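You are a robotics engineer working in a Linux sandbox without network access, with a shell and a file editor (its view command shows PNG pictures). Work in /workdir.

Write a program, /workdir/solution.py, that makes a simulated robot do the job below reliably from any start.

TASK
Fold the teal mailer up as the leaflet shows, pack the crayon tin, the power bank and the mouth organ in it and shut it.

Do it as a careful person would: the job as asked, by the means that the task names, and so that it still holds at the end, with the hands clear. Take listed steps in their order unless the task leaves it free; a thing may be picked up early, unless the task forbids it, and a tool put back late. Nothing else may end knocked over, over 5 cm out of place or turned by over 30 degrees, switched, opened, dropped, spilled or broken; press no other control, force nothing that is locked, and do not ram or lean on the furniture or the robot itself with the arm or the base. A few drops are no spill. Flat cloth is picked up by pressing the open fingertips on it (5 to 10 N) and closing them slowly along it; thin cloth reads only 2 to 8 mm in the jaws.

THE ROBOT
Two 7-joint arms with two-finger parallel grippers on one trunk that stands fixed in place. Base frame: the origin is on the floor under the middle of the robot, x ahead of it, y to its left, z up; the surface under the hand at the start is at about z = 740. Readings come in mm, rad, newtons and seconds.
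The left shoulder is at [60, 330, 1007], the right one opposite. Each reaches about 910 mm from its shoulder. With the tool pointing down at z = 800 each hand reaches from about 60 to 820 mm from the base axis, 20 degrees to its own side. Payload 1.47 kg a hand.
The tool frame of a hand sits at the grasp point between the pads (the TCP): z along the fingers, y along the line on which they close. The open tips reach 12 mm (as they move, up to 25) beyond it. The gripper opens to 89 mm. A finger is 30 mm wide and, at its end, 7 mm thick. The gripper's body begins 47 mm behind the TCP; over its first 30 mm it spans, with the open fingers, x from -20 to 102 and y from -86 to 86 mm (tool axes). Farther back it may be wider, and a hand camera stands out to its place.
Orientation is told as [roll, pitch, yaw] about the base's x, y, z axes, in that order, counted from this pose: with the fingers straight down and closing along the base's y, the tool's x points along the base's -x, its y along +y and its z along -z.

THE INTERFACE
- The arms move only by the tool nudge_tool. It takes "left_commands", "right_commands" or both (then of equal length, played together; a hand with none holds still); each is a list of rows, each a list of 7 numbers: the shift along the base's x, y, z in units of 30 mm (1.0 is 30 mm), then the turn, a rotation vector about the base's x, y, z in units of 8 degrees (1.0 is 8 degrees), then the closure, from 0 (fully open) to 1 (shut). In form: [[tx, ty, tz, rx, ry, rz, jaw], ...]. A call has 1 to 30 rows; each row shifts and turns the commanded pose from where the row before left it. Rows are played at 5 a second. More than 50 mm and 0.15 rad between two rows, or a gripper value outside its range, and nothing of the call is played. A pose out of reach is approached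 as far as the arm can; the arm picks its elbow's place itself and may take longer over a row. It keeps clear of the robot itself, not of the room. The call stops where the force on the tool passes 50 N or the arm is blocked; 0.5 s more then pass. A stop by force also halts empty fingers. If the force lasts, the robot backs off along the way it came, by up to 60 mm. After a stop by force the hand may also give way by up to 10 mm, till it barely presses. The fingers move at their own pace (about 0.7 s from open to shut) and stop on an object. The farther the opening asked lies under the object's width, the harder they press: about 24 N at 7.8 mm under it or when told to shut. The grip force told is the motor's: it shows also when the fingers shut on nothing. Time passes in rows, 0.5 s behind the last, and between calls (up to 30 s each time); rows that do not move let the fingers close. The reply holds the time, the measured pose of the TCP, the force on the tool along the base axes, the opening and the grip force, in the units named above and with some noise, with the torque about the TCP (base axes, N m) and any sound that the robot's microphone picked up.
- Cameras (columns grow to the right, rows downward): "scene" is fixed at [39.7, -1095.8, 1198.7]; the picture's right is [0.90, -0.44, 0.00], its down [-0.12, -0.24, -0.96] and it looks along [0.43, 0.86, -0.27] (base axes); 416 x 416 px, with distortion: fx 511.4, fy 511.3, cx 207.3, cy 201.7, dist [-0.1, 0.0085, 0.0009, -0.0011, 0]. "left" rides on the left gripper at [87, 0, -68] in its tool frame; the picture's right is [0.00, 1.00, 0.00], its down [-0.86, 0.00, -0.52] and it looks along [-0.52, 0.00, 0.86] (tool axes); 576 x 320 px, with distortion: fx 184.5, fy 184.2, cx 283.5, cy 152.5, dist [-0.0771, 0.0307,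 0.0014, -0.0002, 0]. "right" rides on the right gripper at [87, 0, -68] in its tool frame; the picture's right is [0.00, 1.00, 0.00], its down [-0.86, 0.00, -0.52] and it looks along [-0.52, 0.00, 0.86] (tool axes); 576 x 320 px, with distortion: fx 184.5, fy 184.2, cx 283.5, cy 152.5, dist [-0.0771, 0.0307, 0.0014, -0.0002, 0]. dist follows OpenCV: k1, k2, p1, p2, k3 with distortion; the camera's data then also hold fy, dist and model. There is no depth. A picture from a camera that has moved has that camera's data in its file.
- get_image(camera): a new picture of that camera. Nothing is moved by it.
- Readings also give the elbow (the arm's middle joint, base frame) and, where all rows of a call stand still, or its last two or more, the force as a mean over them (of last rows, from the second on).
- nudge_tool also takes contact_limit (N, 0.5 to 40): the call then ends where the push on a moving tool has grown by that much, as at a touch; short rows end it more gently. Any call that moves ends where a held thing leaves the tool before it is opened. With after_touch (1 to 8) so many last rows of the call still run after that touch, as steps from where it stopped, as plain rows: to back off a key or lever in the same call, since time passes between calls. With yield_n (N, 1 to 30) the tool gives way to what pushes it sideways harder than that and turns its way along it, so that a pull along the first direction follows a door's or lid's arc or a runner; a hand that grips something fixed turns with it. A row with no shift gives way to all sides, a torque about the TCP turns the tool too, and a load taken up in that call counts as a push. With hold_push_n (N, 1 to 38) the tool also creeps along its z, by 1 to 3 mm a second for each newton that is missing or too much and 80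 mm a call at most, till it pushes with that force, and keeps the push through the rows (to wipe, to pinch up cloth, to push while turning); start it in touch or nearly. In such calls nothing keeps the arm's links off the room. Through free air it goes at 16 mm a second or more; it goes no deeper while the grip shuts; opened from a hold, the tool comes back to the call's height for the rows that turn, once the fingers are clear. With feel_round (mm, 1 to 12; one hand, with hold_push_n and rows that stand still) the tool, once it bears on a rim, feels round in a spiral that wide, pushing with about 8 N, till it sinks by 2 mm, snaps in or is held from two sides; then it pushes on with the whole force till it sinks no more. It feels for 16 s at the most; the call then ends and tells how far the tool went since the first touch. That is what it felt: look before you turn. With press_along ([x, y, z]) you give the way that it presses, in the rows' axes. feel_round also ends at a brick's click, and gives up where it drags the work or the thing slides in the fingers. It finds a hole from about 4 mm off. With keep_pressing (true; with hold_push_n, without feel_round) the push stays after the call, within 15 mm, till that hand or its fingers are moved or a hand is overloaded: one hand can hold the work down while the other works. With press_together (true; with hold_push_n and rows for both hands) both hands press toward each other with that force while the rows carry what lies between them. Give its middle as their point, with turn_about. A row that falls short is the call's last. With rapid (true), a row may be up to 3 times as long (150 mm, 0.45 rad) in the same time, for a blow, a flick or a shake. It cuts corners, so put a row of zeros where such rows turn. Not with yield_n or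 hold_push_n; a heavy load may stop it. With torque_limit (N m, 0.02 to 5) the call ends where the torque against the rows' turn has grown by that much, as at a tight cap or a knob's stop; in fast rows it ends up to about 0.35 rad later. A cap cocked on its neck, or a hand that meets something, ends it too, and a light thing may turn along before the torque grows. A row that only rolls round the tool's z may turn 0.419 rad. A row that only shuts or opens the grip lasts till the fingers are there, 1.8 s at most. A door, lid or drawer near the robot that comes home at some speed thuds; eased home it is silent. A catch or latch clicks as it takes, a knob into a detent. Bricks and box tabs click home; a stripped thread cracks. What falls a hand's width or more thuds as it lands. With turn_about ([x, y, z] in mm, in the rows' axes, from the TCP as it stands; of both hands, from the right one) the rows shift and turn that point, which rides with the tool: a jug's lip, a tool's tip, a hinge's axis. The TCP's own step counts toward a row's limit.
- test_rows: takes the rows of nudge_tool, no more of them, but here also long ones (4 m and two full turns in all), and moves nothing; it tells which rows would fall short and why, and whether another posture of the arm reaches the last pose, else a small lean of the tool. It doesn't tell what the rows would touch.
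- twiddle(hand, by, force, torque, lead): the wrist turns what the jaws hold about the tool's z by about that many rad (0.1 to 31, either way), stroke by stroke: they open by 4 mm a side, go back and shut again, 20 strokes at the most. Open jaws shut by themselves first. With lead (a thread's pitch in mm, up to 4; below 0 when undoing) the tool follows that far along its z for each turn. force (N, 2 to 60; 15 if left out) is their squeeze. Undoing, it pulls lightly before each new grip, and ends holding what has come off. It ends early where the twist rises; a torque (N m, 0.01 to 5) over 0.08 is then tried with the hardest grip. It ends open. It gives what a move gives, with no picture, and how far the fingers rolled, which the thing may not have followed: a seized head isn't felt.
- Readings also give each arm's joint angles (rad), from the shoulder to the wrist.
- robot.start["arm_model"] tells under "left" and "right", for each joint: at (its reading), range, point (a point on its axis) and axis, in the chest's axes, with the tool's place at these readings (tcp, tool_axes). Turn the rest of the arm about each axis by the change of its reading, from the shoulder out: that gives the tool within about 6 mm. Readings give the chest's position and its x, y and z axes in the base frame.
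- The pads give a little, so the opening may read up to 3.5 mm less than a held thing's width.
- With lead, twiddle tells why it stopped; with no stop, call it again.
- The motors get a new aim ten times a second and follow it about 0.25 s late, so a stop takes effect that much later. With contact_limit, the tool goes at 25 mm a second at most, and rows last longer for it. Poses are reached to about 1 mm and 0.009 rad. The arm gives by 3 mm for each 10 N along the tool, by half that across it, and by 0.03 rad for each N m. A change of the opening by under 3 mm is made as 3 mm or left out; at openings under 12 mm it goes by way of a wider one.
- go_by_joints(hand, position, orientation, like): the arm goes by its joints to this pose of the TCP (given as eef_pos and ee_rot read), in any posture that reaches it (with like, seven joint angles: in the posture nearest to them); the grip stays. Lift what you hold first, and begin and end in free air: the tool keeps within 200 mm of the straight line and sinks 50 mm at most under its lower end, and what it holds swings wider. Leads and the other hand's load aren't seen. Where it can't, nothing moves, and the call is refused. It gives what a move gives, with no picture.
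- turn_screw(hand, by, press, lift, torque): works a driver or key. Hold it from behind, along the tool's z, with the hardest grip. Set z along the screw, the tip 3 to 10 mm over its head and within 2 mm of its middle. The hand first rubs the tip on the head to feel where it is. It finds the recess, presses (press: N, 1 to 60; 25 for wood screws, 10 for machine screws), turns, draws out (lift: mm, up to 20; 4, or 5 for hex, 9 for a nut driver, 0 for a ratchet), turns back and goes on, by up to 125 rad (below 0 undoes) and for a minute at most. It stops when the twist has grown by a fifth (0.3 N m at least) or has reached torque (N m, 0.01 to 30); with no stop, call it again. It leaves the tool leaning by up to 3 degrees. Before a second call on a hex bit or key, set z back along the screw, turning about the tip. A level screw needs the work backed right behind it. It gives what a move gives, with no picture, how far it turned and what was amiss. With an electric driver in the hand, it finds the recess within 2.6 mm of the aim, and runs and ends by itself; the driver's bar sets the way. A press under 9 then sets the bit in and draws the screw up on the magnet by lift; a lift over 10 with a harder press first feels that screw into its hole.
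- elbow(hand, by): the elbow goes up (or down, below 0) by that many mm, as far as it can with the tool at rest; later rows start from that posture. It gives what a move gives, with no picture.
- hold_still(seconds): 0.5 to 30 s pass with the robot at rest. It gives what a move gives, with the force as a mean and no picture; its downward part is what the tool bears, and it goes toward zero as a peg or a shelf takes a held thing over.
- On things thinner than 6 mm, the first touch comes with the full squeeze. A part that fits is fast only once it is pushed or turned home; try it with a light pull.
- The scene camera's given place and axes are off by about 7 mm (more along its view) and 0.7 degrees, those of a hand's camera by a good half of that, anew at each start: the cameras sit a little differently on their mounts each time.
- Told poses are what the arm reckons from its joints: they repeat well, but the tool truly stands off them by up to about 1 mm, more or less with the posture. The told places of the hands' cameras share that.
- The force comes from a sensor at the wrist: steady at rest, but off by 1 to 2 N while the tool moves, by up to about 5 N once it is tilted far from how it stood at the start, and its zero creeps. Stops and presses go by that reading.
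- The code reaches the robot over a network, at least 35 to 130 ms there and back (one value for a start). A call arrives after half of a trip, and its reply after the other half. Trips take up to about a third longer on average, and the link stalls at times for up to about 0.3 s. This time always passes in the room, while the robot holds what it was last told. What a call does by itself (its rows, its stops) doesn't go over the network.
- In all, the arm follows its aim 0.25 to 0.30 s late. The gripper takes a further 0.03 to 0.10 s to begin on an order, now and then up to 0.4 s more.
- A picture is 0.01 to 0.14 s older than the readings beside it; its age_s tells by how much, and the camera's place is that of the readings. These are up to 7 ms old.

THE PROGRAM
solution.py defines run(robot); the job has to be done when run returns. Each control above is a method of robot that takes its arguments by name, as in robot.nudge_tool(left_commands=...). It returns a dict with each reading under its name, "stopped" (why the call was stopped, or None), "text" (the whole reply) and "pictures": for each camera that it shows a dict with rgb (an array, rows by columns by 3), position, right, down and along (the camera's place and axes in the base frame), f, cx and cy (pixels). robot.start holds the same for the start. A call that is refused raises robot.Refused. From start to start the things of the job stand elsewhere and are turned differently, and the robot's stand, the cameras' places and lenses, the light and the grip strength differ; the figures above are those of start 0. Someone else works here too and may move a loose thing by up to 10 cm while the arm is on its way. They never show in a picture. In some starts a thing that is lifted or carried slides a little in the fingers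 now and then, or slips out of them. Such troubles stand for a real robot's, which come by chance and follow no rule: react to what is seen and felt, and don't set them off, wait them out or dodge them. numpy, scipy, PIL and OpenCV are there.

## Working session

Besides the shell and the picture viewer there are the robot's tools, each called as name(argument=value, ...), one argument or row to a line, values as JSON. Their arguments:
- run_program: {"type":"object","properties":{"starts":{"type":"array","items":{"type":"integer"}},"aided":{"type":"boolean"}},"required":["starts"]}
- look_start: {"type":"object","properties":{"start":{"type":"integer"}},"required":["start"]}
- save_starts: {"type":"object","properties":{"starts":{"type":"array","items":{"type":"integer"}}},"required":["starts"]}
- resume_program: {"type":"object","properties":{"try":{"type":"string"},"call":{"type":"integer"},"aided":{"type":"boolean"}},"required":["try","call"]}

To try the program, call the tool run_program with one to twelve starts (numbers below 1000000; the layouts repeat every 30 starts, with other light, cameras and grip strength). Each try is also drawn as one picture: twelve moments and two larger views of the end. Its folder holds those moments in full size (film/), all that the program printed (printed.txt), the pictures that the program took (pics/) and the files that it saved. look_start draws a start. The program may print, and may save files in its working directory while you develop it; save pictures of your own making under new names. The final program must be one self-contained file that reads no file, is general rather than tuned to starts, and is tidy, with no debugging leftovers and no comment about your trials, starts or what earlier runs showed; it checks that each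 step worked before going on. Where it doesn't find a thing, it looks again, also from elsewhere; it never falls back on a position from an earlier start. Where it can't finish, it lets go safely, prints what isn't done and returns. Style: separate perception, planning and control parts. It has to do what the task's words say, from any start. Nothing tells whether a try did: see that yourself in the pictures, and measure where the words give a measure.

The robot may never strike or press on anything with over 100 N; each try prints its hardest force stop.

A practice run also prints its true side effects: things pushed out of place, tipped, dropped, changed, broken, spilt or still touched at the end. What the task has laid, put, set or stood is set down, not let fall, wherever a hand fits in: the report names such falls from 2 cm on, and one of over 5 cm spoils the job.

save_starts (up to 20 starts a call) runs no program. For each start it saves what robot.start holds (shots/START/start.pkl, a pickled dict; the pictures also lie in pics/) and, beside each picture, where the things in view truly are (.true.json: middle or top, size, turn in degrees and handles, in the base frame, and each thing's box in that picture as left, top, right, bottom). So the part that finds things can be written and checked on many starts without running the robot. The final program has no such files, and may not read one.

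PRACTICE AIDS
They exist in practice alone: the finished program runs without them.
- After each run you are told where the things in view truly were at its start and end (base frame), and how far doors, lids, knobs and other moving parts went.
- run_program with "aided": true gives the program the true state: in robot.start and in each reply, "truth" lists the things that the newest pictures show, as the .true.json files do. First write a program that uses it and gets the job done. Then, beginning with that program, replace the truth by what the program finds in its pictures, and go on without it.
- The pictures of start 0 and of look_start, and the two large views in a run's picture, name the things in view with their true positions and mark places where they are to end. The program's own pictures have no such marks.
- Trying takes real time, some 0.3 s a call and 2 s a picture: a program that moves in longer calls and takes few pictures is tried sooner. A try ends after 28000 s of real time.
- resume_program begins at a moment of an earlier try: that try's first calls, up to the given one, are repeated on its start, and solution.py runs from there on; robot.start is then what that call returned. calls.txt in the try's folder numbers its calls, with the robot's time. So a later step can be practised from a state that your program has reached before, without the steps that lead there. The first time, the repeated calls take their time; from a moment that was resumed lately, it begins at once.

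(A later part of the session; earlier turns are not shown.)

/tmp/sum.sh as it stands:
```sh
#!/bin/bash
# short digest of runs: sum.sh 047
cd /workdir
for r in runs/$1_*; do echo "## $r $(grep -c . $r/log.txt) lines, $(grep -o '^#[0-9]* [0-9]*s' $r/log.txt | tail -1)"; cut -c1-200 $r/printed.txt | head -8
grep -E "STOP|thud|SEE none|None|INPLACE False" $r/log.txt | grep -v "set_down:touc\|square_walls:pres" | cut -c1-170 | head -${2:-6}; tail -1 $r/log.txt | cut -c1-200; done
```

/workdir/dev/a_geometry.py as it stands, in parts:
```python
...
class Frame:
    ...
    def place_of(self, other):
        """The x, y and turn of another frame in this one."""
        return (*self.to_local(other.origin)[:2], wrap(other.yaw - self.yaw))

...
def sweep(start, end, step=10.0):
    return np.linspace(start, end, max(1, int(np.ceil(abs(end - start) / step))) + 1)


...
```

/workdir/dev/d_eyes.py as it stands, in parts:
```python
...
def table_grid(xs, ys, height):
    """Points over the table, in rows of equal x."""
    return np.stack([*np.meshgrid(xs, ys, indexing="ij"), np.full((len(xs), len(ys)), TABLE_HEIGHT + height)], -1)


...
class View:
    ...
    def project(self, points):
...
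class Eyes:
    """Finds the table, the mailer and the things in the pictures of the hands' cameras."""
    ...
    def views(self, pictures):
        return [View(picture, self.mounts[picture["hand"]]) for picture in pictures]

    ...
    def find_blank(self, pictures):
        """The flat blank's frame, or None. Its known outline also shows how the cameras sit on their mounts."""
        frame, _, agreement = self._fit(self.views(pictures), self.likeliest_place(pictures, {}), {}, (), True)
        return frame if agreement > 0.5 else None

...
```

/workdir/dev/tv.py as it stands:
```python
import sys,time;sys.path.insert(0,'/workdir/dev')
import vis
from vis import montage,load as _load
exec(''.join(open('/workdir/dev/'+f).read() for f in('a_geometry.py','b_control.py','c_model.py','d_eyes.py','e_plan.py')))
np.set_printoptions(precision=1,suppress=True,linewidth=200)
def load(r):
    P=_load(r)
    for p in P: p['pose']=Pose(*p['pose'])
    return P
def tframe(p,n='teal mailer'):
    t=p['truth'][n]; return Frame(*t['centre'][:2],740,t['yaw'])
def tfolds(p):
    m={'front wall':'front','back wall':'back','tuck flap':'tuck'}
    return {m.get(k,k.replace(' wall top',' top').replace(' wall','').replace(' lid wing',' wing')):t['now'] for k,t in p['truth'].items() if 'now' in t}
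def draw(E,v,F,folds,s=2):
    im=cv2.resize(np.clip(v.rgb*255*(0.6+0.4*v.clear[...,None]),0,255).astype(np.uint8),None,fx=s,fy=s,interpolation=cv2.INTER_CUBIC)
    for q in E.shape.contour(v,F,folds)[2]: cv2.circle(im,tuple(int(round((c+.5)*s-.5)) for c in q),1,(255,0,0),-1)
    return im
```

run_program(
  starts=[37,38,40,41,43,45,46,48],
  aided=true,
)

```text
start 37: the program ran to its end; ended at 943 s after 433 calls; force stops 0; side effects: none; picture: runs/047_start37/film.png
truly, at the start (base frame, mm): teal mailer middle [488.0, 22.0, 741.0], turned -105.0 degrees; crayon tin middle [477.0, -272.0, 748.0], turned 69.0 degrees; teal mailer inside top [492.0, 21.0, 743.0], turned -105.0 degrees; power bank middle [699.0, -169.0, 748.0], turned 31.0 degrees; mouth organ middle [441.0, 339.0, 749.0], turned 16.0 degrees; teal mailer left front ear middle [433.0, 155.0, 741.0], turned to -0.0 degrees (shut 90.0, open 0.0); teal mailer left outer wall middle [520.0, 144.0, 741.0], turned to -0.0 degrees (shut 90.0, open 0.0); teal mailer left wall top middle [530.0, 178.0, 741.0], turned to 0.0 degrees (shut 90.0, open 0.0); teal mailer left inner wall middle [539.0, 212.0, 741.0], turned to 0.0 degrees (shut 90.0, open 0.0); teal mailer front wall middle [403.0, 44.0, 741.0], turned to 0.0 degrees (shut 90.0, open 0.0); teal mailer left back ear middle [602.0, 111.0, 741.0], turned to 0.0 degrees (shut 90.0, open 0.0); teal mailer right inner wall middle [438.0, -169.0, 741.0], turned to 0.0 degrees (shut 90.0, open 0.0); teal mailer back wall middle [575.0, -1.0, 741.0], turned to -0.0 degrees (shut 90.0, open 0.0); teal mailer right wall top middle [447.0, -135.0, 741.0], turned to 0.0 degrees (shut 90.0, open 0.0); teal mailer right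 outer wall middle [456.0, -100.0, 741.0], turned to -0.0 degrees (shut 90.0, open 0.0); teal mailer right front ear middle [374.0, -67.0, 741.0], turned to -0.0 degrees (shut 90.0, open 0.0)
truly, at the end (base frame, mm): teal mailer right wall top middle [481.0, -79.0, 806.0], turned to 93.1 degrees (shut 90.0, open 0.0); teal mailer left wall top middle [480.0, 102.0, 806.0], turned to 93.0 degrees (shut 90.0, open 0.0); teal mailer right lid wing middle [482.0, -69.0, 780.0], turned to 93.5 degrees (shut 90.0, open 0.0); teal mailer left lid wing middle [482.0, 91.0, 780.0], turned to 95.1 degrees (shut 90.0, open 0.0); teal mailer right outer wall middle [481.0, -82.0, 774.0], turned to 89.6 degrees (shut 90.0, open 0.0); teal mailer left outer wall middle [480.0, 105.0, 774.0], turned to 89.6 degrees (shut 90.0, open 0.0); teal mailer right inner wall middle [481.0, -75.0, 774.0], turned to 86.2 degrees (shut 90.0, open 0.0); teal mailer left inner wall middle [481.0, 98.0, 774.0], turned to 86.4 degrees (shut 90.0, open 0.0); teal mailer lid middle [481.0, 11.0, 804.0], turned to 91.2 degrees (shut 90.0, open 0.0); teal mailer back wall middle [537.0, 12.0, 774.0], turned to 91.2 degrees (shut 90.0, open 0.0); teal mailer front wall middle [424.0, 11.0, 774.0], turned to 89.2 degrees (shut 90.0, open 0.0); leaflet middle [957.0, 83.0, 873.0], turned -71.0 degrees
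truly, parts that move: teal mailer left front ear turns from 90 (shut) to 0 (open) degrees: -0 at the start, -48.9 to 149.3 on the way, 89.5 at the end; teal mailer left outer wall turns from 90 (shut) to 0 (open) degrees: -0 at the start, -0 to 90.4 on the way, 89.6 at the end; teal mailer left wall top turns from 90 (shut) to 0 (open) degrees: 0 at the start, 0 to 98.9 on the way, 93 at the end; teal mailer left inner wall turns from 90 (shut) to 0 (open) degrees: 0 at the start, 0 to 109.3 on the way, 86.4 at the end; teal mailer front wall turns from 90 (shut) to 0 (open) degrees: 0 at the start, -6.2 to 152.1 on the way, 89.2 at the end; teal mailer left back ear turns from 90 (shut) to 0 (open) degrees: 0 at the start, -73.3 to 149.5 on the way, 89.5 at the end; teal mailer right inner wall turns from 90 (shut) to 0 (open) degrees: 0 at the start, 0 to 109.6 on the way, 86.2 at the end; teal mailer back wall turns from 90 (shut) to 0 (open) degrees: -0 at the start, -1.4 to 159.5 on the way, 91.2 at the end
While trying to pack the mouth organ: the mouth organ is not in the fingers

start 38: the program ran to its end; ended at 888 s after 400 calls; force stops 0; side effects: none; picture: runs/047_start38/film.png
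truly, at the start (base frame, mm): teal mailer middle [536.0, -16.0, 741.0], turned -131.0 degrees; crayon tin middle [537.0, -350.0, 748.0], turned 24.0 degrees; teal mailer inside top [539.0, -18.0, 743.0], turned -131.0 degrees; power bank middle [727.0, -355.0, 748.0], turned 1.0 degrees; mouth organ middle [554.0, 231.0, 749.0], turned -11.0 degrees; teal mailer right inner wall middle [407.0, -165.0, 741.0], turned to 0.0 degrees (shut 90.0, open 0.0); teal mailer right wall top middle [430.0, -139.0, 741.0], turned to -0.0 degrees (shut 90.0, open 0.0); teal mailer right back ear middle [527.0, -160.0, 741.0], turned to 0.0 degrees (shut 90.0, open 0.0); teal mailer right outer wall middle [453.0, -111.0, 741.0], turned to -0.0 degrees (shut 90.0, open 0.0); teal mailer right lid wing middle [601.0, -211.0, 741.0], turned to 0.0 degrees (shut 90.0, open 0.0); teal mailer right front ear middle [394.0, -46.0, 741.0], turned to -0.0 degrees (shut 90.0, open 0.0); teal mailer front wall middle [468.0, 42.0, 741.0], turned to 0.0 degrees (shut 90.0, open 0.0); teal mailer back wall middle [603.0, -74.0, 741.0], turned to -0.0 degrees (shut 90.0, open 0.0); teal mailer lid middle [669.0, -131.0, 741.0], turned to -0.0 degrees (shut 90.0, open 0.0); teal mailer left front ear middle [544.0, 129.0, 741.0], turned to -0.0 degrees (shut 90.0, open 0.0); teal mailer tuck flap middle [733.0, -185.0, 741.0], turned to -0.0 degrees (shut 90.0, open 0.0)
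truly, at the end (base frame, mm): teal mailer left wall top middle [489.0, 96.0, 806.0], turned to 93.2 degrees (shut 90.0, open 0.0); teal mailer right wall top middle [482.0, -84.0, 806.0], turned to 92.8 degrees (shut 90.0, open 0.0); teal mailer left lid wing middle [490.0, 86.0, 780.0], turned to 94.2 degrees (shut 90.0, open 0.0); teal mailer right lid wing middle [484.0, -75.0, 780.0], turned to 91.7 degrees (shut 90.0, open 0.0); teal mailer left outer wall middle [489.0, 99.0, 774.0], turned to 89.6 degrees (shut 90.0, open 0.0); teal mailer left inner wall middle [489.0, 92.0, 774.0], turned to 86.1 degrees (shut 90.0, open 0.0); teal mailer right outer wall middle [482.0, -87.0, 774.0], turned to 89.6 degrees (shut 90.0, open 0.0); teal mailer right inner wall middle [482.0, -80.0, 774.0], turned to 86.6 degrees (shut 90.0, open 0.0); teal mailer lid middle [486.0, 6.0, 804.0], turned to 91.2 degrees (shut 90.0, open 0.0); teal mailer back wall middle [541.0, 4.0, 774.0], turned to 91.2 degrees (shut 90.0, open 0.0); teal mailer front wall middle [429.0, 8.0, 774.0], turned to 89.2 degrees (shut 90.0, open 0.0)
truly, parts that move: teal mailer right inner wall turns from 90 (shut) to 0 (open) degrees: 0 at the start, 0 to 108.8 on the way, 86.6 at the end; teal mailer right wall top turns from 90 (shut) to 0 (open) degrees: -0 at the start, -0 to 99.5 on the way, 92.8 at the end; teal mailer right back ear turns from 90 (shut) to 0 (open) degrees: 0 at the start, -68.1 to 153.2 on the way, 89.5 at the end; teal mailer right outer wall turns from 90 (shut) to 0 (open) degrees: -0 at the start, -0 to 90.4 on the way, 89.6 at the end; teal mailer right lid wing turns from 90 (shut) to 0 (open) degrees: 0 at the start, -23.1 to 156.1 on the way, 91.7 at the end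; teal mailer right front ear turns from 90 (shut) to 0 (open) degrees: -0 at the start, -35.9 to 147.8 on the way, 89.5 at the end; teal mailer front wall turns from 90 (shut) to 0 (open) degrees: 0 at the start, -7.4 to 148.8 on the way, 89.2 at the end; teal mailer back wall turns from 90 (shut) to 0 (open) degrees: -0 at the start, -1.6 to 157.9 on the way, 91.2 at the end

start 40: the program ran to its end; ended at 908 s after 411 calls; force stops 0; side effects: none; picture: runs/047_start40/film.png
truly, at the start (base frame, mm): teal mailer middle [519.0, -25.0, 741.0], turned 25.0 degrees; crayon tin middle [394.0, -383.0, 748.0], turned -173.0 degrees; teal mailer inside top [517.0, -21.0, 743.0], turned 25.0 degrees; power bank middle [371.0, -290.0, 748.0], turned -32.0 degrees; mouth organ middle [649.0, 321.0, 749.0], turned 53.0 degrees; teal mailer left front ear middle [452.0, -153.0, 741.0], turned to -0.0 degrees (shut 90.0, open 0.0); teal mailer left lid wing middle [347.0, 89.0, 741.0], turned to 0.0 degrees (shut 90.0, open 0.0); teal mailer lid middle [443.0, 135.0, 741.0], turned to -0.0 degrees (shut 90.0, open 0.0); teal mailer left back ear middle [377.0, 5.0, 741.0], turned to 0.0 degrees (shut 90.0, open 0.0); teal mailer tuck flap middle [407.0, 210.0, 741.0], turned to -0.0 degrees (shut 90.0, open 0.0); teal mailer back wall middle [480.0, 56.0, 741.0], turned to -0.0 degrees (shut 90.0, open 0.0); teal mailer front wall middle [557.0, -105.0, 741.0], turned to 0.0 degrees (shut 90.0, open 0.0); teal mailer right lid wing middle [539.0, 180.0, 741.0], turned to 0.0 degrees (shut 90.0, open 0.0); teal mailer left outer wall middle [405.0, -79.0, 741.0], turned to -0.0 degrees (shut 90.0, open 0.0); teal mailer left wall top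 middle [373.0, -94.0, 741.0], turned to 0.0 degrees (shut 90.0, open 0.0); teal mailer left inner wall middle [341.0, -109.0, 741.0], turned to 0.0 degrees (shut 90.0, open 0.0)
truly, at the end (base frame, mm): teal mailer right wall top middle [482.0, -81.0, 806.0], turned to 93.0 degrees (shut 90.0, open 0.0); teal mailer left wall top middle [479.0, 99.0, 806.0], turned to 93.0 degrees (shut 90.0, open 0.0); teal mailer right lid wing middle [483.0, -72.0, 780.0], turned to 93.9 degrees (shut 90.0, open 0.0); teal mailer left lid wing middle [480.0, 89.0, 780.0], turned to 95.0 degrees (shut 90.0, open 0.0); teal mailer right outer wall middle [483.0, -85.0, 774.0], turned to 89.6 degrees (shut 90.0, open 0.0); teal mailer right inner wall middle [482.0, -78.0, 774.0], turned to 86.4 degrees (shut 90.0, open 0.0); teal mailer left outer wall middle [479.0, 102.0, 774.0], turned to 89.6 degrees (shut 90.0, open 0.0); teal mailer left inner wall middle [479.0, 95.0, 774.0], turned to 86.4 degrees (shut 90.0, open 0.0); teal mailer lid middle [481.0, 9.0, 804.0], turned to 91.2 degrees (shut 90.0, open 0.0); teal mailer back wall middle [536.0, 10.0, 774.0], turned to 91.2 degrees (shut 90.0, open 0.0); teal mailer front wall middle [424.0, 8.0, 774.0], turned to 89.2 degrees (shut 90.0, open 0.0); leaflet middle [896.0, -39.0, 873.0], turned -94.0 degrees
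truly, parts that move: teal mailer left front ear turns from 90 (shut) to 0 (open) degrees: -0 at the start, -50.6 to 149.9 on the way, 89.5 at the end; teal mailer left lid wing turns from 90 (shut) to 0 (open) degrees: 0 at the start, 0 to 159.8 on the way, 95 at the end; teal mailer lid turns from 90 (shut) to 0 (open) degrees: -0 at the start, -77.7 to 91.2 on the way, 91.2 at the end; teal mailer left back ear turns from 90 (shut) to 0 (open) degrees: 0 at the start, -72.4 to 150.9 on the way, 89.5 at the end; teal mailer tuck flap turns from 90 (shut) to 0 (open) degrees: -0 at the start, -0 to 141.8 on the way, 88.5 at the end; teal mailer back wall turns from 90 (shut) to 0 (open) degrees: -0 at the start, -1 to 159.2 on the way, 91.2 at the end; teal mailer front wall turns from 90 (shut) to 0 (open) degrees: 0 at the start, -5.8 to 152.6 on the way, 89.2 at the end; teal mailer right lid wing turns from 90 (shut) to 0 (open) degrees: 0 at the start, -24.6 to 158.6 on the way, 93.9 at the end
While trying to pack the mouth organ: stopped in row 8 (left hand): the held thing left the tool; the commanded pose is now the measured one

start 41: the program ran to its end; ended at 936 s after 406 calls; force stops 0; side effects: none; picture: runs/047_start41/film.png
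truly, at the start (base frame, mm): teal mailer middle [619.0, 21.0, 741.0], turned 80.0 degrees; crayon tin middle [493.0, -262.0, 748.0], turned -75.0 degrees; teal mailer inside top [615.0, 22.0, 743.0], turned 80.0 degrees; power bank middle [754.0, -283.0, 748.0], turned 89.0 degrees; mouth organ middle [525.0, 309.0, 749.0], turned -25.0 degrees; teal mailer right lid wing middle [462.0, 156.0, 741.0], turned to 0.0 degrees (shut 90.0, open 0.0); teal mailer lid middle [445.0, 51.0, 741.0], turned to -0.0 degrees (shut 90.0, open 0.0); teal mailer tuck flap middle [362.0, 65.0, 741.0], turned to -0.0 degrees (shut 90.0, open 0.0); teal mailer right back ear middle [552.0, 150.0, 741.0], turned to 0.0 degrees (shut 90.0, open 0.0); teal mailer back wall middle [531.0, 36.0, 741.0], turned to -0.0 degrees (shut 90.0, open 0.0); teal mailer left lid wing middle [427.0, -53.0, 741.0], turned to 0.0 degrees (shut 90.0, open 0.0); teal mailer right outer wall middle [640.0, 146.0, 741.0], turned to -0.0 degrees (shut 90.0, open 0.0); teal mailer left back ear middle [513.0, -77.0, 741.0], turned to 0.0 degrees (shut 90.0, open 0.0); teal mailer right wall top middle [646.0, 181.0, 741.0], turned to 0.0 degrees (shut 90.0, open 0.0); teal mailer right inner wall middle [652.0, 216.0, 741.0], turned to 0.0 degrees (shut 90.0, open 0.0); teal mailer left inner wall middle [585.0, -173.0, 741.0], turned to 0.0 degrees (shut 90.0, open 0.0)
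truly, at the end (base frame, mm): teal mailer right wall top middle [479.0, -88.0, 806.0], turned to 93.2 degrees (shut 90.0, open 0.0); teal mailer left wall top middle [480.0, 92.0, 806.0], turned to 92.9 degrees (shut 90.0, open 0.0); teal mailer right lid wing middle [481.0, -78.0, 780.0], turned to 96.1 degrees (shut 90.0, open 0.0); teal mailer left lid wing middle [481.0, 81.0, 780.0], turned to 97.3 degrees (shut 90.0, open 0.0); teal mailer right outer wall middle [479.0, -92.0, 774.0], turned to 89.6 degrees (shut 90.0, open 0.0); teal mailer left outer wall middle [480.0, 95.0, 774.0], turned to 89.6 degrees (shut 90.0, open 0.0); teal mailer right inner wall middle [479.0, -85.0, 774.0], turned to 86.2 degrees (shut 90.0, open 0.0); teal mailer left inner wall middle [480.0, 88.0, 774.0], turned to 86.4 degrees (shut 90.0, open 0.0); teal mailer lid middle [480.0, 2.0, 804.0], turned to 91.1 degrees (shut 90.0, open 0.0); teal mailer back wall middle [536.0, 1.0, 774.0], turned to 91.2 degrees (shut 90.0, open 0.0); teal mailer front wall middle [423.0, 2.0, 774.0], turned to 89.2 degrees (shut 90.0, open 0.0)
truly, parts that move: teal mailer right lid wing turns from 90 (shut) to 0 (open) degrees: 0 at the start, -25 to 160.7 on the way, 96.1 at the end; teal mailer lid turns from 90 (shut) to 0 (open) degrees: -0 at the start, -74 to 91.3 on the way, 91.1 at the end; teal mailer tuck flap turns from 90 (shut) to 0 (open) degrees: -0 at the start, -0 to 142.2 on the way, 88.5 at the end; teal mailer right back ear turns from 90 (shut) to 0 (open) degrees: 0 at the start, -59.1 to 151.9 on the way, 89.5 at the end; teal mailer back wall turns from 90 (shut) to 0 (open) degrees: -0 at the start, -1.5 to 155.1 on the way, 91.2 at the end; teal mailer left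 lid wing turns from 90 (shut) to 0 (open) degrees: 0 at the start, -0.3 to 162.7 on the way, 97.3 at the end; teal mailer right outer wall turns from 90 (shut) to 0 (open) degrees: -0 at the start, -0 to 90.3 on the way, 89.6 at the end; teal mailer left back ear turns from 90 (shut) to 0 (open) degrees: 0 at the start, -59.1 to 152 on the way, 89.5 at the end

start 43: the program ran to its end; ended at 987 s after 447 calls; force stops 0; side effects: none; picture: runs/047_start43/film.png
truly, at the start (base frame, mm): teal mailer middle [459.0, 22.0, 741.0], turned -81.0 degrees; crayon tin middle [473.0, -393.0, 748.0], turned -20.0 degrees; teal mailer inside top [463.0, 23.0, 743.0], turned -81.0 degrees; power bank middle [652.0, -267.0, 748.0], turned 139.0 degrees; mouth organ middle [427.0, 323.0, 749.0], turned -115.0 degrees; teal mailer left outer wall middle [440.0, 147.0, 741.0], turned to -0.0 degrees (shut 90.0, open 0.0); teal mailer left wall top middle [434.0, 182.0, 741.0], turned to 0.0 degrees (shut 90.0, open 0.0); teal mailer left inner wall middle [429.0, 217.0, 741.0], turned to 0.0 degrees (shut 90.0, open 0.0); teal mailer left front ear middle [355.0, 122.0, 741.0], turned to -0.0 degrees (shut 90.0, open 0.0); teal mailer left back ear middle [528.0, 150.0, 741.0], turned to 0.0 degrees (shut 90.0, open 0.0); teal mailer front wall middle [372.0, 8.0, 741.0], turned to 0.0 degrees (shut 90.0, open 0.0); teal mailer back wall middle [548.0, 36.0, 741.0], turned to -0.0 degrees (shut 90.0, open 0.0); teal mailer left lid wing middle [617.0, 155.0, 741.0], turned to 0.0 degrees (shut 90.0, open 0.0); teal mailer lid middle [634.0, 50.0, 741.0], turned to -0.0 degrees (shut 90.0, open 0.0); teal mailer right inner wall middle [490.0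, -173.0, 741.0], turned to 0.0 degrees (shut 90.0, open 0.0); teal mailer right front ear middle [391.0, -105.0, 741.0], turned to -0.0 degrees (shut 90.0, open 0.0)
truly, at the end (base frame, mm): teal mailer left wall top middle [482.0, 117.0, 806.0], turned to 93.0 degrees (shut 90.0, open 0.0); teal mailer right wall top middle [479.0, -64.0, 806.0], turned to 93.0 degrees (shut 90.0, open 0.0); teal mailer left lid wing middle [483.0, 107.0, 780.0], turned to 93.4 degrees (shut 90.0, open 0.0); teal mailer right lid wing middle [480.0, -54.0, 780.0], turned to 94.1 degrees (shut 90.0, open 0.0); teal mailer left outer wall middle [482.0, 120.0, 774.0], turned to 89.6 degrees (shut 90.0, open 0.0); teal mailer left inner wall middle [482.0, 113.0, 774.0], turned to 86.3 degrees (shut 90.0, open 0.0); teal mailer right outer wall middle [479.0, -67.0, 774.0], turned to 89.6 degrees (shut 90.0, open 0.0); teal mailer right inner wall middle [479.0, -60.0, 774.0], turned to 86.4 degrees (shut 90.0, open 0.0); teal mailer lid middle [481.0, 27.0, 804.0], turned to 91.2 degrees (shut 90.0, open 0.0); teal mailer back wall middle [536.0, 26.0, 774.0], turned to 91.1 degrees (shut 90.0, open 0.0); teal mailer front wall middle [424.0, 28.0, 774.0], turned to 89.2 degrees (shut 90.0, open 0.0); leaflet middle [893.0, -68.0, 873.0], turned -104.0 degrees
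truly, parts that move: teal mailer left outer wall turns from 90 (shut) to 0 (open) degrees: -0 at the start, -0 to 90.4 on the way, 89.6 at the end; teal mailer left wall top turns from 90 (shut) to 0 (open) degrees: 0 at the start, 0 to 99.1 on the way, 93 at the end; teal mailer left inner wall turns from 90 (shut) to 0 (open) degrees: 0 at the start, 0 to 109.3 on the way, 86.3 at the end; teal mailer left front ear turns from 90 (shut) to 0 (open) degrees: -0 at the start, -38.7 to 151.3 on the way, 89.5 at the end; teal mailer left back ear turns from 90 (shut) to 0 (open) degrees: 0 at the start, -70.1 to 151.2 on the way, 89.5 at the end; teal mailer front wall turns from 90 (shut) to 0 (open) degrees: 0 at the start, -5.6 to 149.5 on the way, 89.2 at the end; teal mailer back wall turns from 90 (shut) to 0 (open) degrees: -0 at the start, -1 to 158.5 on the way, 91.1 at the end; teal mailer left lid wing turns from 90 (shut) to 0 (open) degrees: 0 at the start, 0 to 156.3 on the way, 93.4 at the end
While trying to pack the power bank: stopped in row 8 (right hand): the held thing left the tool; the commanded pose is now the measured one

start 45: the program ran to its end; ended at 875 s after 392 calls; force stops 0; side effects: none; picture: runs/047_start45/film.png
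truly, at the start (base frame, mm): teal mailer middle [560.0, -72.0, 741.0], turned -106.0 degrees; crayon tin middle [608.0, -358.0, 748.0], turned 140.0 degrees; teal mailer inside top [563.0, -73.0, 743.0], turned -106.0 degrees; power bank middle [727.0, -434.0, 748.0], turned -177.0 degrees; mouth organ middle [636.0, 232.0, 749.0], turned -166.0 degrees; teal mailer left front ear middle [507.0, 63.0, 741.0], turned to -0.0 degrees (shut 90.0, open 0.0); teal mailer front wall middle [474.0, -47.0, 741.0], turned to 0.0 degrees (shut 90.0, open 0.0); teal mailer left outer wall middle [594.0, 49.0, 741.0], turned to -0.0 degrees (shut 90.0, open 0.0); teal mailer left wall top middle [604.0, 83.0, 741.0], turned to 0.0 degrees (shut 90.0, open 0.0); teal mailer left inner wall middle [614.0, 117.0, 741.0], turned to 0.0 degrees (shut 90.0, open 0.0); teal mailer right inner wall middle [505.0, -261.0, 741.0], turned to 0.0 degrees (shut 90.0, open 0.0); teal mailer right front ear middle [443.0, -158.0, 741.0], turned to -0.0 degrees (shut 90.0, open 0.0); teal mailer right wall top middle [515.0, -228.0, 741.0], turned to 0.0 degrees (shut 90.0, open 0.0); teal mailer right outer wall middle [525.0, -193.0, 741.0], turned to -0.0 degrees (shut 90.0, open 0.0); teal mailer left back ear middle [676.0, 14.0, 741.0], turned to 0.0 degrees (shut 90.0, open 0.0); teal mailer back wall middle [645.0, -97.0, 741.0], turned to -0.0 degrees (shut 90.0, open 0.0)
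truly, at the end (base frame, mm): teal mailer left wall top middle [506.0, 82.0, 806.0], turned to 93.0 degrees (shut 90.0, open 0.0); teal mailer right wall top middle [503.0, -98.0, 806.0], turned to 93.9 degrees (shut 90.0, open 0.0); teal mailer left lid wing middle [507.0, 72.0, 780.0], turned to 94.2 degrees (shut 90.0, open 0.0); teal mailer right lid wing middle [504.0, -88.0, 780.0], turned to 95.1 degrees (shut 90.0, open 0.0); teal mailer left outer wall middle [506.0, 85.0, 774.0], turned to 89.6 degrees (shut 90.0, open 0.0); teal mailer left inner wall middle [506.0, 78.0, 774.0], turned to 86.4 degrees (shut 90.0, open 0.0); teal mailer right outer wall middle [503.0, -102.0, 774.0], turned to 89.6 degrees (shut 90.0, open 0.0); teal mailer right inner wall middle [503.0, -95.0, 774.0], turned to 85.5 degrees (shut 90.0, open 0.0); teal mailer lid middle [505.0, -8.0, 804.0], turned to 91.1 degrees (shut 90.0, open 0.0); teal mailer back wall middle [560.0, -9.0, 774.0], turned to 91.2 degrees (shut 90.0, open 0.0); teal mailer front wall middle [447.0, -7.0, 774.0], turned to 89.2 degrees (shut 90.0, open 0.0)
truly, parts that move: teal mailer left front ear turns from 90 (shut) to 0 (open) degrees: -0 at the start, -41.9 to 150.4 on the way, 89.5 at the end; teal mailer front wall turns from 90 (shut) to 0 (open) degrees: 0 at the start, -7 to 150.3 on the way, 89.2 at the end; teal mailer left outer wall turns from 90 (shut) to 0 (open) degrees: -0 at the start, -0 to 90.4 on the way, 89.6 at the end; teal mailer left wall top turns from 90 (shut) to 0 (open) degrees: 0 at the start, 0 to 98.9 on the way, 93 at the end; teal mailer left inner wall turns from 90 (shut) to 0 (open) degrees: 0 at the start, 0 to 108.8 on the way, 86.4 at the end; teal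 mailer right inner wall turns from 90 (shut) to 0 (open) degrees: 0 at the start, 0 to 108.9 on the way, 85.5 at the end; teal mailer right front ear turns from 90 (shut) to 0 (open) degrees: -0 at the start, -41.9 to 153.4 on the way, 89.5 at the end; teal mailer right wall top turns from 90 (shut) to 0 (open) degrees: 0 at the start, 0 to 99.3 on the way, 93.9 at the end

start 46: the program ran to its end; ended at 893 s after 379 calls; force stops 0; side effects: none; picture: runs/047_start46/film.png
truly, at the start (base frame, mm): teal mailer middle [460.0, 11.0, 741.0], turned -77.0 degrees; crayon tin middle [631.0, -170.0, 748.0], turned -167.0 degrees; teal mailer inside top [464.0, 11.0, 743.0], turned -77.0 degrees; power bank middle [702.0, -378.0, 748.0], turned 169.0 degrees; mouth organ middle [679.0, 264.0, 749.0], turned 156.0 degrees; teal mailer left wall top middle [424.0, 168.0, 741.0], turned to 0.0 degrees (shut 90.0, open 0.0); teal mailer left inner wall middle [416.0, 203.0, 741.0], turned to 0.0 degrees (shut 90.0, open 0.0); teal mailer left outer wall middle [432.0, 133.0, 741.0], turned to -0.0 degrees (shut 90.0, open 0.0); teal mailer right inner wall middle [504.0, -181.0, 741.0], turned to 0.0 degrees (shut 90.0, open 0.0); teal mailer left back ear middle [520.0, 142.0, 741.0], turned to 0.0 degrees (shut 90.0, open 0.0); teal mailer left front ear middle [349.0, 103.0, 741.0], turned to -0.0 degrees (shut 90.0, open 0.0); teal mailer right wall top middle [496.0, -147.0, 741.0], turned to 0.0 degrees (shut 90.0, open 0.0); teal mailer left lid wing middle [608.0, 154.0, 741.0], turned to 0.0 degrees (shut 90.0, open 0.0); teal mailer right outer wall middle [488.0, -112.0, 741.0], turned to -0.0 degrees (shut 90.0, open 0.0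); teal mailer back wall middle [547.0, 31.0, 741.0], turned to -0.0 degrees (shut 90.0, open 0.0); teal mailer front wall middle [374.0, -9.0, 741.0], turned to 0.0 degrees (shut 90.0, open 0.0)
truly, at the end (base frame, mm): teal mailer right wall top middle [482.0, -87.0, 806.0], turned to 92.9 degrees (shut 90.0, open 0.0); teal mailer left wall top middle [480.0, 94.0, 806.0], turned to 93.0 degrees (shut 90.0, open 0.0); teal mailer right lid wing middle [482.0, -77.0, 780.0], turned to 94.6 degrees (shut 90.0, open 0.0); teal mailer left lid wing middle [481.0, 84.0, 780.0], turned to 93.9 degrees (shut 90.0, open 0.0); teal mailer right outer wall middle [482.0, -90.0, 774.0], turned to 89.6 degrees (shut 90.0, open 0.0); teal mailer right inner wall middle [481.0, -83.0, 774.0], turned to 86.5 degrees (shut 90.0, open 0.0); teal mailer left outer wall middle [480.0, 97.0, 774.0], turned to 89.6 degrees (shut 90.0, open 0.0); teal mailer left inner wall middle [480.0, 90.0, 774.0], turned to 86.4 degrees (shut 90.0, open 0.0); teal mailer lid middle [481.0, 3.0, 804.0], turned to 91.1 degrees (shut 90.0, open 0.0); teal mailer back wall middle [537.0, 4.0, 774.0], turned to 91.2 degrees (shut 90.0, open 0.0); teal mailer front wall middle [424.0, 3.0, 774.0], turned to 89.2 degrees (shut 90.0, open 0.0)
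truly, parts that move: teal mailer left wall top turns from 90 (shut) to 0 (open) degrees: 0 at the start, 0 to 99.2 on the way, 93 at the end; teal mailer left inner wall turns from 90 (shut) to 0 (open) degrees: 0 at the start, 0 to 108.6 on the way, 86.4 at the end; teal mailer left outer wall turns from 90 (shut) to 0 (open) degrees: -0 at the start, -0 to 90.4 on the way, 89.6 at the end; teal mailer right inner wall turns from 90 (shut) to 0 (open) degrees: 0 at the start, 0 to 109.7 on the way, 86.5 at the end; teal mailer left back ear turns from 90 (shut) to 0 (open) degrees: 0 at the start, -74.3 to 150.8 on the way, 89.5 at the end; teal mailer left front ear turns from 90 (shut) to 0 (open) degrees: -0 at the start, -38.1 to 148.2 on the way, 89.5 at the end; teal mailer right wall top turns from 90 (shut) to 0 (open) degrees: 0 at the start, 0 to 99.4 on the way, 92.9 at the end; teal mailer left lid wing turns from 90 (shut) to 0 (open) degrees: 0 at the start, 0 to 161.4 on the way, 93.9 at the end

start 48: the program ran to its end; ended at 425 s after 170 calls; force stops 0; side effects: none; picture: runs/047_start48/film.png
truly, at the start (base frame, mm): teal mailer middle [522.0, 54.0, 741.0], turned 51.0 degrees; crayon tin middle [403.0, -375.0, 748.0], turned 23.0 degrees; teal mailer inside top [519.0, 57.0, 743.0], turned 51.0 degrees; power bank middle [726.0, -67.0, 748.0], turned -52.0 degrees; mouth organ middle [488.0, 400.0, 749.0], turned 19.0 degrees; teal mailer lid middle [386.0, 166.0, 741.0], turned to -0.0 degrees (shut 90.0, open 0.0); teal mailer right lid wing middle [454.0, 248.0, 741.0], turned to 0.0 degrees (shut 90.0, open 0.0); teal mailer tuck flap middle [322.0, 219.0, 741.0], turned to -0.0 degrees (shut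 90.0, open 0.0); teal mailer back wall middle [454.0, 111.0, 741.0], turned to -0.0 degrees (shut 90.0, open 0.0); teal mailer right back ear middle [528.0, 198.0, 741.0], turned to 0.0 degrees (shut 90.0, open 0.0); teal mailer left lid wing middle [319.0, 84.0, 741.0], turned to 0.0 degrees (shut 90.0, open 0.0); teal mailer left inner wall middle [397.0, -98.0, 741.0], turned to 0.0 degrees (shut 90.0, open 0.0); teal mailer left wall top middle [420.0, -71.0, 741.0], turned to 0.0 degrees (shut 90.0, open 0.0); teal mailer left back ear middle [382.0, 21.0, 741.0], turned to 0.0 degrees (shut 90.0, open 0.0); teal mailer right outer wall middle [603.0, 151.0, 741.0], turned to -0.0 degrees (shut 90.0, open 0.0); teal mailer left front ear middle [517.0, -91.0, 741.0], turned to -0.0 degrees (shut 90.0, open 0.0)
truly, at the end (base frame, mm): teal mailer middle [301.0, 4.0, 742.0], turned -89.0 degrees; crayon tin middle [403.0, -375.0, 748.0], turned 23.0 degrees; teal mailer inside top [305.0, 4.0, 743.0], turned -89.0 degrees; power bank middle [551.0, -410.0, 748.0], turned -52.0 degrees; mouth organ middle [488.0, 400.0, 749.0], turned 19.0 degrees; teal mailer left back ear middle [387.0, 120.0, 742.0], turned to 0.1 degrees (shut 90.0, open 0.0); teal mailer right back ear middle [390.0, -110.0, 742.0], turned to -0.0 degrees (shut 90.0, open 0.0); teal mailer left outer wall middle [299.0, 130.0, 742.0], turned to -0.0 degrees (shut 90.0, open 0.0); teal mailer right outer wall middle [302.0, -122.0, 742.0], turned to 0.0 degrees (shut 90.0, open 0.0); teal mailer left wall top middle [299.0, 166.0, 742.0], turned to 0.0 degrees (shut 90.0, open 0.0); teal mailer right wall top middle [303.0, -158.0, 742.0], turned to -0.0 degrees (shut 90.0, open 0.0);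 teal mailer left inner wall middle [298.0, 201.0, 742.0], turned to 0.0 degrees (shut 90.0, open 0.0); teal mailer right inner wall middle [303.0, -193.0, 742.0], turned to 0.0 degrees (shut 90.0, open 0.0); teal mailer left lid wing middle [476.0, 112.0, 742.0], turned to -0.0 degrees (shut 90.0, open 0.0); teal mailer right lid wing middle [479.0, -100.0, 742.0], turned to -0.0 degrees (shut 90.0, open 0.0); teal mailer back wall middle [390.0, 5.0, 742.0], turned to -0.6 degrees (shut 90.0, open 0.0)
truly, parts that move: teal mailer lid turns from 90 (shut) to 0 (open) degrees: -0 at the start, -2.5 to 0.2 on the way, -2.3 at the end; teal mailer right lid wing turns from 90 (shut) to 0 (open) degrees: 0 at the start, -2.3 to 0.1 on the way, -0 at the end; teal mailer tuck flap turns from 90 (shut) to 0 (open) degrees: -0 at the start, -0 to 1 on the way, 1 at the end; teal mailer back wall turns from 90 (shut) to 0 (open) degrees: -0 at the start, -6.9 to -0 on the way, -0.6 at the end; teal mailer right back ear turns from 90 (shut) to 0 (open) degrees: 0 at the start, 0 to 0 on the way, -0 at the end; teal mailer left lid wing turns from 90 (shut) to 0 (open) degrees: 0 at the start, 0 to 0.1 on the way, -0 at the end; teal mailer left inner wall turns from 90 (shut) to 0 (open) degrees: 0 at the start, 0 to 0 on the way, 0 at the end; teal mailer left wall top turns from 90 (shut) to 0 (open) degrees: 0 at the start, 0 to 0 on the way, 0 at the end
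Stopped: could not fold the back wall up. Not done: fold the back wall up; fold the front wall up; fold the right front ear in; fold the right back ear in; fold the left front ear in; fold the left back ear in; roll the right side wall over and lock it; roll the left side wall over and lock it; push the box onto the table; pack the crayon tin; pack the power bank; pack the mouth organ; fold the tuck flap; fold the wings; shut the lid.
```

```bash
/tmp/sum.sh 047
```

```text
## runs/047_start37 371 lines, #431 943s
While trying to pack the mouth organ: the mouth organ is not in the fingers
SEE near mouth organ None -0.43 0.09
SEE near mouth organ None -0.52 0.14
INPLACE False 112 64
END bW=91 fW=89 LbE=90 LfE=90 LiW=86 LWg=95 LoW=90 LWt=93 Lid=91 RbE=90 RfE=90 RiW=86 RWg=94 RoW=90 RWt=93 Tk=88
## runs/047_start38 348 lines, #398 888s
INPLACE False 111 164
END bW=91 fW=89 LbE=90 LfE=90 LiW=86 LWg=94 LoW=90 LWt=93 Lid=91 RbE=90 RfE=90 RiW=87 RWg=92 RoW=90 RWt=93 Tk=88
## runs/047_start40 350 lines, #409 908s
While trying to pack the mouth organ: stopped in row 8 (left hand): the held thing left the tool; the commanded pose is now the measured one
#313 688s pack:1323 l(-220,8,28) o19 organ(538,302,749)y50 t0  STOP stopped in row 8 (left hand): the held thing left the tool; the comman
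SEE near mouth organ None -0.47 0.09
SEE near mouth organ None -0.53 0.11
INPLACE False 112 60
END bW=91 fW=89 LbE=90 LfE=90 LiW=86 LWg=95 LoW=90 LWt=93 Lid=91 RbE=90 RfE=90 RiW=86 RWg=94 RoW=90 RWt=93 Tk=88
## runs/047_start41 346 lines, #404 936s
END bW=91 fW=89 LbE=90 LfE=90 LiW=86 LWg=97 LoW=90 LWt=93 Lid=91 RbE=90 RfE=90 RiW=86 RWg=96 RoW=90 RWt=93 Tk=88
## runs/047_start43 378 lines, #445 987s
While trying to pack the power bank: stopped in row 8 (right hand): the held thing left the tool; the commanded pose is now the measured one
INPLACE False 15 5
#281 618s pack:1323 r(213,5,27) o36 bank(486,-186,748)y-43 t0  STOP stopped in row 8 (right hand): the held thing left the tool; the comma
#282 620s let_go:touc r(213,5,15) o36  STOP stopped in row 4 (right hand): the force on the tool changed by as muc
SEE near power bank None -0.57 0.16
SEE near power bank None -0.57 0.13
INPLACE False 104 71
END bW=91 fW=89 LbE=90 LfE=90 LiW=86 LWg=93 LoW=90 LWt=93 Lid=91 RbE=90 RfE=90 RiW=86 RWg=94 RoW=90 RWt=93 Tk=88
## runs/047_start45 337 lines, #390 875s
INPLACE False 112 158
END bW=91 fW=89 LbE=90 LfE=90 LiW=86 LWg=94 LoW=90 LWt=93 Lid=91 RbE=90 RfE=90 RiW=86 RWg=95 RoW=90 RWt=94 Tk=88
## runs/047_start46 327 lines, #377 892s
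INPLACE False 14 16
INPLACE False 115 149
END bW=91 fW=89 LbE=90 LfE=90 LiW=86 LWg=94 LoW=90 LWt=93 Lid=91 RbE=90 RfE=90 RiW=86 RWg=95 RoW=90 RWt=93 Tk=88
## runs/047_start48 133 lines, #168 424s
Stopped: could not fold the back wall up. Not done: fold the back wall up; fold the front wall up; fold the right front ear in; fold the right back ear in; fold the left front ear in; fold the left ba
END Lid=-2
```

```bash
cd /workdir; grep -n "TABLE" runs/047_start48/log.txt; sed -n '/==== .*back wall/,$p' runs/047_start48/log.txt | head -22 | cut -c1-170; echo; grep -n "TABLE" runs/047_start46/log.txt;  sed -n '/==== .*back wall/,$p' runs/047_start46/log.txt | head -14 | cut -c1-170; for r in runs/047_* runs/039_*; do echo $r $(grep TABLE $r/log.txt | cut -c1-22) $(sed -n '/==== .*back wall/,$p' $r/log.txt | grep "fold_back_wa" | sed -n 2p | cut -d' ' -f4-| cut -c1-100); done
```

```text
5:TABLE 222.2 -90.24 foot 605 -1,1,-7 0,2,1
==== #57 fold the back wall up 
#59 120s fold_back_wa:1427 l(-52,-121,14) r(170,168,83) o60 M(0,1,2)y1 t0 
INPLACE True 193 13
#62 123s fold_back_wa:1428 l(-50,-124,-9) M(0,0,4)y1 t7 
#63 125s fold_back_wa:1429 l(-50,-124,-9) r(95,171,74) o60 
#64 126s fold_back_wa:1430 l(-50,-124,-9) r(91,172,74) 
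#65 128s fold_back_wa:1431 l(-58,-27,27) M(0,1,2)y1 t0 
#66 130s fold_back_wa:1432 l(-58,-28,7) r(93,162,68) M(1,1,2)y1 t2 
#69 134s fold_back_wa:hold l(-58,-28,-0) F(-1,1,29) M(1,-1,8)y1 t21 bW=-7 Lid=-2 RWg=-2
#70 139s fold_back_wa:1437 r(92,77,123) M(1,-2,8)y1 t21 bW=-3
#71 141s fold_back_wa:1437 r(92,22,107) 
#72 143s fold_back_wa:1437 r(93,13,97) J38,28,-41,160,97,107,-170 
#73 144s fold_back_wa:1437 r(92,9,92) J37,30,-39,160,98,108,-172 
#74 145s fold_back_wa:1437 r(92,5,87) J38,32,-40,159,98,110,-175 
#75 165s fold_back_wa:wait M(0,-3,8)y2 t21 
#76 169s fold_back_wa:1440 r(93,88,116) 
#77 170s fold_back_wa:1441 r(92,88,116) o30 
#78 172s fold_back_wa:1442 r(171,81,120) o30 M(0,-3,8)y2 t22 
#79 173s fold_back_wa:1443 l(-57,-28,34) M(0,-1,2)y2 t0 bW=-1
#81 184s look:1197 l(-132,58,240) r(130,57,241) RWg=0
SEE -0.4,-0.8,-0.8 b=8(-1) Lid=-12(-2) LbE=-4(0) RbE=-4(0)
#85 195s fold_back_wa:1427 l(-51,-120,14) r(171,169,80) o60 M(0,1,2)y1 t0 

5:TABLE 335.1 -90.07 foot 535 0,0,1 4,1,-3
==== #60 fold the back wall up 
#62 124s fold_back_wa:1427 l(-49,-126,11) r(172,168,81) o60 
INPLACE True 197 20
#65 127s fold_back_wa:1428 l(-50,-124,-9) F(1,0,3) M(1,-6,32)y0 t21 fW=-4
#66 129s fold_back_wa:1429 l(-50,-124,-9) F(1,0,3) r(95,170,75) o60 M(1,-6,32)y0 t20 
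#67 130s fold_back_wa:1430 l(-50,-124,-8) F(1,-1,5) r(92,172,74) o3 M(1,-4,26)y0 t15 fW=-8 Lid=2 RWg=6
#68 132s fold_back_wa:1431 l(-58,-27,26) M(1,-4,24)y0 t14 fW=-1 LfE=2
#69 134s fold_back_wa:1432 l(-58,-27,10) F(-3,-1,7) r(93,164,68) F(1,3,-0) o3 M(1,-5,8)y0 t7 bW=13 fW=6 Lid=10
#72 138s fold_back_wa:hold l(-58,-27,8) F(0,0,27) M(1,-4,3)y0 t2 bW=24 fW=2 Lid=4
#73 143s fold_back_wa:1437 r(94,80,124) F(4,4,-3) o3 M(2,-6,2)y-1 t0 bW=79 Lid=-9
#74 146s fold_back_wa:1437 r(93,21,111) F(12,-3,12) o3 M(2,-6,1)y-1 t0 bW=130 Lid=-53
#75 147s fold_back_wa:1437 r(92,11,100) F(15,-7,21) o3 M(0,-4,1)y0 t0 bW=144 LbE=-19 Lid=-65 RbE=-19
#76 148s fold_back_wa:1437 r(91,7,94) F(15,-9,24) o4 M(0,-4,1)y1 t0 bW=150 LbE=-38 Lid=-71 RbE=-38
#77 149s fold_back_wa:1437 r(89,5,85) F(10,-7,16) o3 M(-2,-2,1)y2 t0 bW=159 LbE=-71 Lid=-78 RbE=-71 RWg=8
runs/047_start37 TABLE 383.6 -90.17 foo l(-49,-123,-9) F(0,0,3) M(0,-5,30)y1 t19 fW=-4
runs/047_start38 TABLE 385.8 -89.99 foo l(-50,-125,-9) F(1,-1,2) M(0,-7,33)y0 t21 fW=-3
runs/047_start40 TABLE 284.5 -89.79 foo l(-49,-124,-8) F(1,0,3) M(1,-4,28)y-0 t18 fW=-4
runs/047_start41 TABLE 386.1 -90.02 foo l(-50,-125,-8) F(1,-1,3) M(1,-8,34)y-0 t21 fW=-3
runs/047_start43 TABLE 335.1 -90.22 foo l(-49,-125,-8) F(1,-1,3) M(0,-4,29)y0 t18 fW=-4
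runs/047_start45 TABLE 434.9 -90.22 foo l(-50,-124,-8) F(0,0,3) M(1,-7,32)y1 t21 fW=-3
runs/047_start46 TABLE 335.1 -90.07 foo l(-50,-124,-9) F(1,0,3) M(1,-6,32)y0 t21 fW=-4
runs/047_start48 TABLE 222.2 -90.24 foo l(-50,-124,-9) M(0,0,4)y1 t7
runs/039_start0 TABLE 335.5 -90.08 foo l(-48,-124,-8) F(0,1,3) M(0,-6,29)y0 t18 fW=-4
runs/039_start1 TABLE 334.6 -90.13 foo l(-49,-123,-8) F(0,0,3) M(1,-6,32)y0 t21 fW=-4
runs/039_start14 TABLE 285.1 -90.16 foo l(-50,-125,-8) F(-1,0,3) M(-1,-6,30)y0 t19 fW=-4
runs/039_start2 TABLE 384.4 -89.92 foo
runs/039_start24 TABLE 334.1 -90.05 foo l(-49,-124,-8) F(0,0,3) M(-1,-5,29)y0 t19 fW=-4
runs/039_start4 TABLE 434.7 -90.33 foo l(-49,-125,-8) F(0,0,3) M(0,-6,30)y1 t19 fW=-4
runs/039_start5 TABLE 387.2 -89.88 foo l(-50,-124,-9) F(0,-1,3) M(0,-8,35)y-0 t23 fW=-3
runs/039_start6 TABLE 435.2 -90.13 foo l(-50,-123,-8) F(-1,0,3) M(0,-6,32)y0 t21 fW=-4
```

```bash
cd /workdir; cat > /tmp/t7.py <<'EOF'
exec(open('/workdir/dev/tv.py').read())
P=load('047_start48')[:8]
E=Eyes(); b=E.find_blank(P); print(np.array(tframe(P[0]).place_of(b)),E.mounts)
ims=[]
for v in E.views(P):
    im=np.clip(v.rgb*255,0,255).astype(np.uint8).copy()
    for x,c in((222,(255,0,0)),(285,(0,0,255))):
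        for q in v.project(table_grid(np.array([x]),sweep(-500,500,25),0))[0]: cv2.circle(im,tuple(int(a) for a in q),1,c,-1)
    ims.append(im)
cv2.imwrite('/tmp/m.png',np.vstack([np.hstack(ims[i:i+2]) for i in (2,4,6)])[...,::-1])
EOF
python3 /tmp/t7.py
```

```text
[ 0.3 -0.8 -0.7] {'left': array([-1.3,  1.3, -6.5, -0.2,  0.5, -0.4]), 'right': array([-0.3,  2.3,  1.4,  0.2,  0.3, -0.4])}
```

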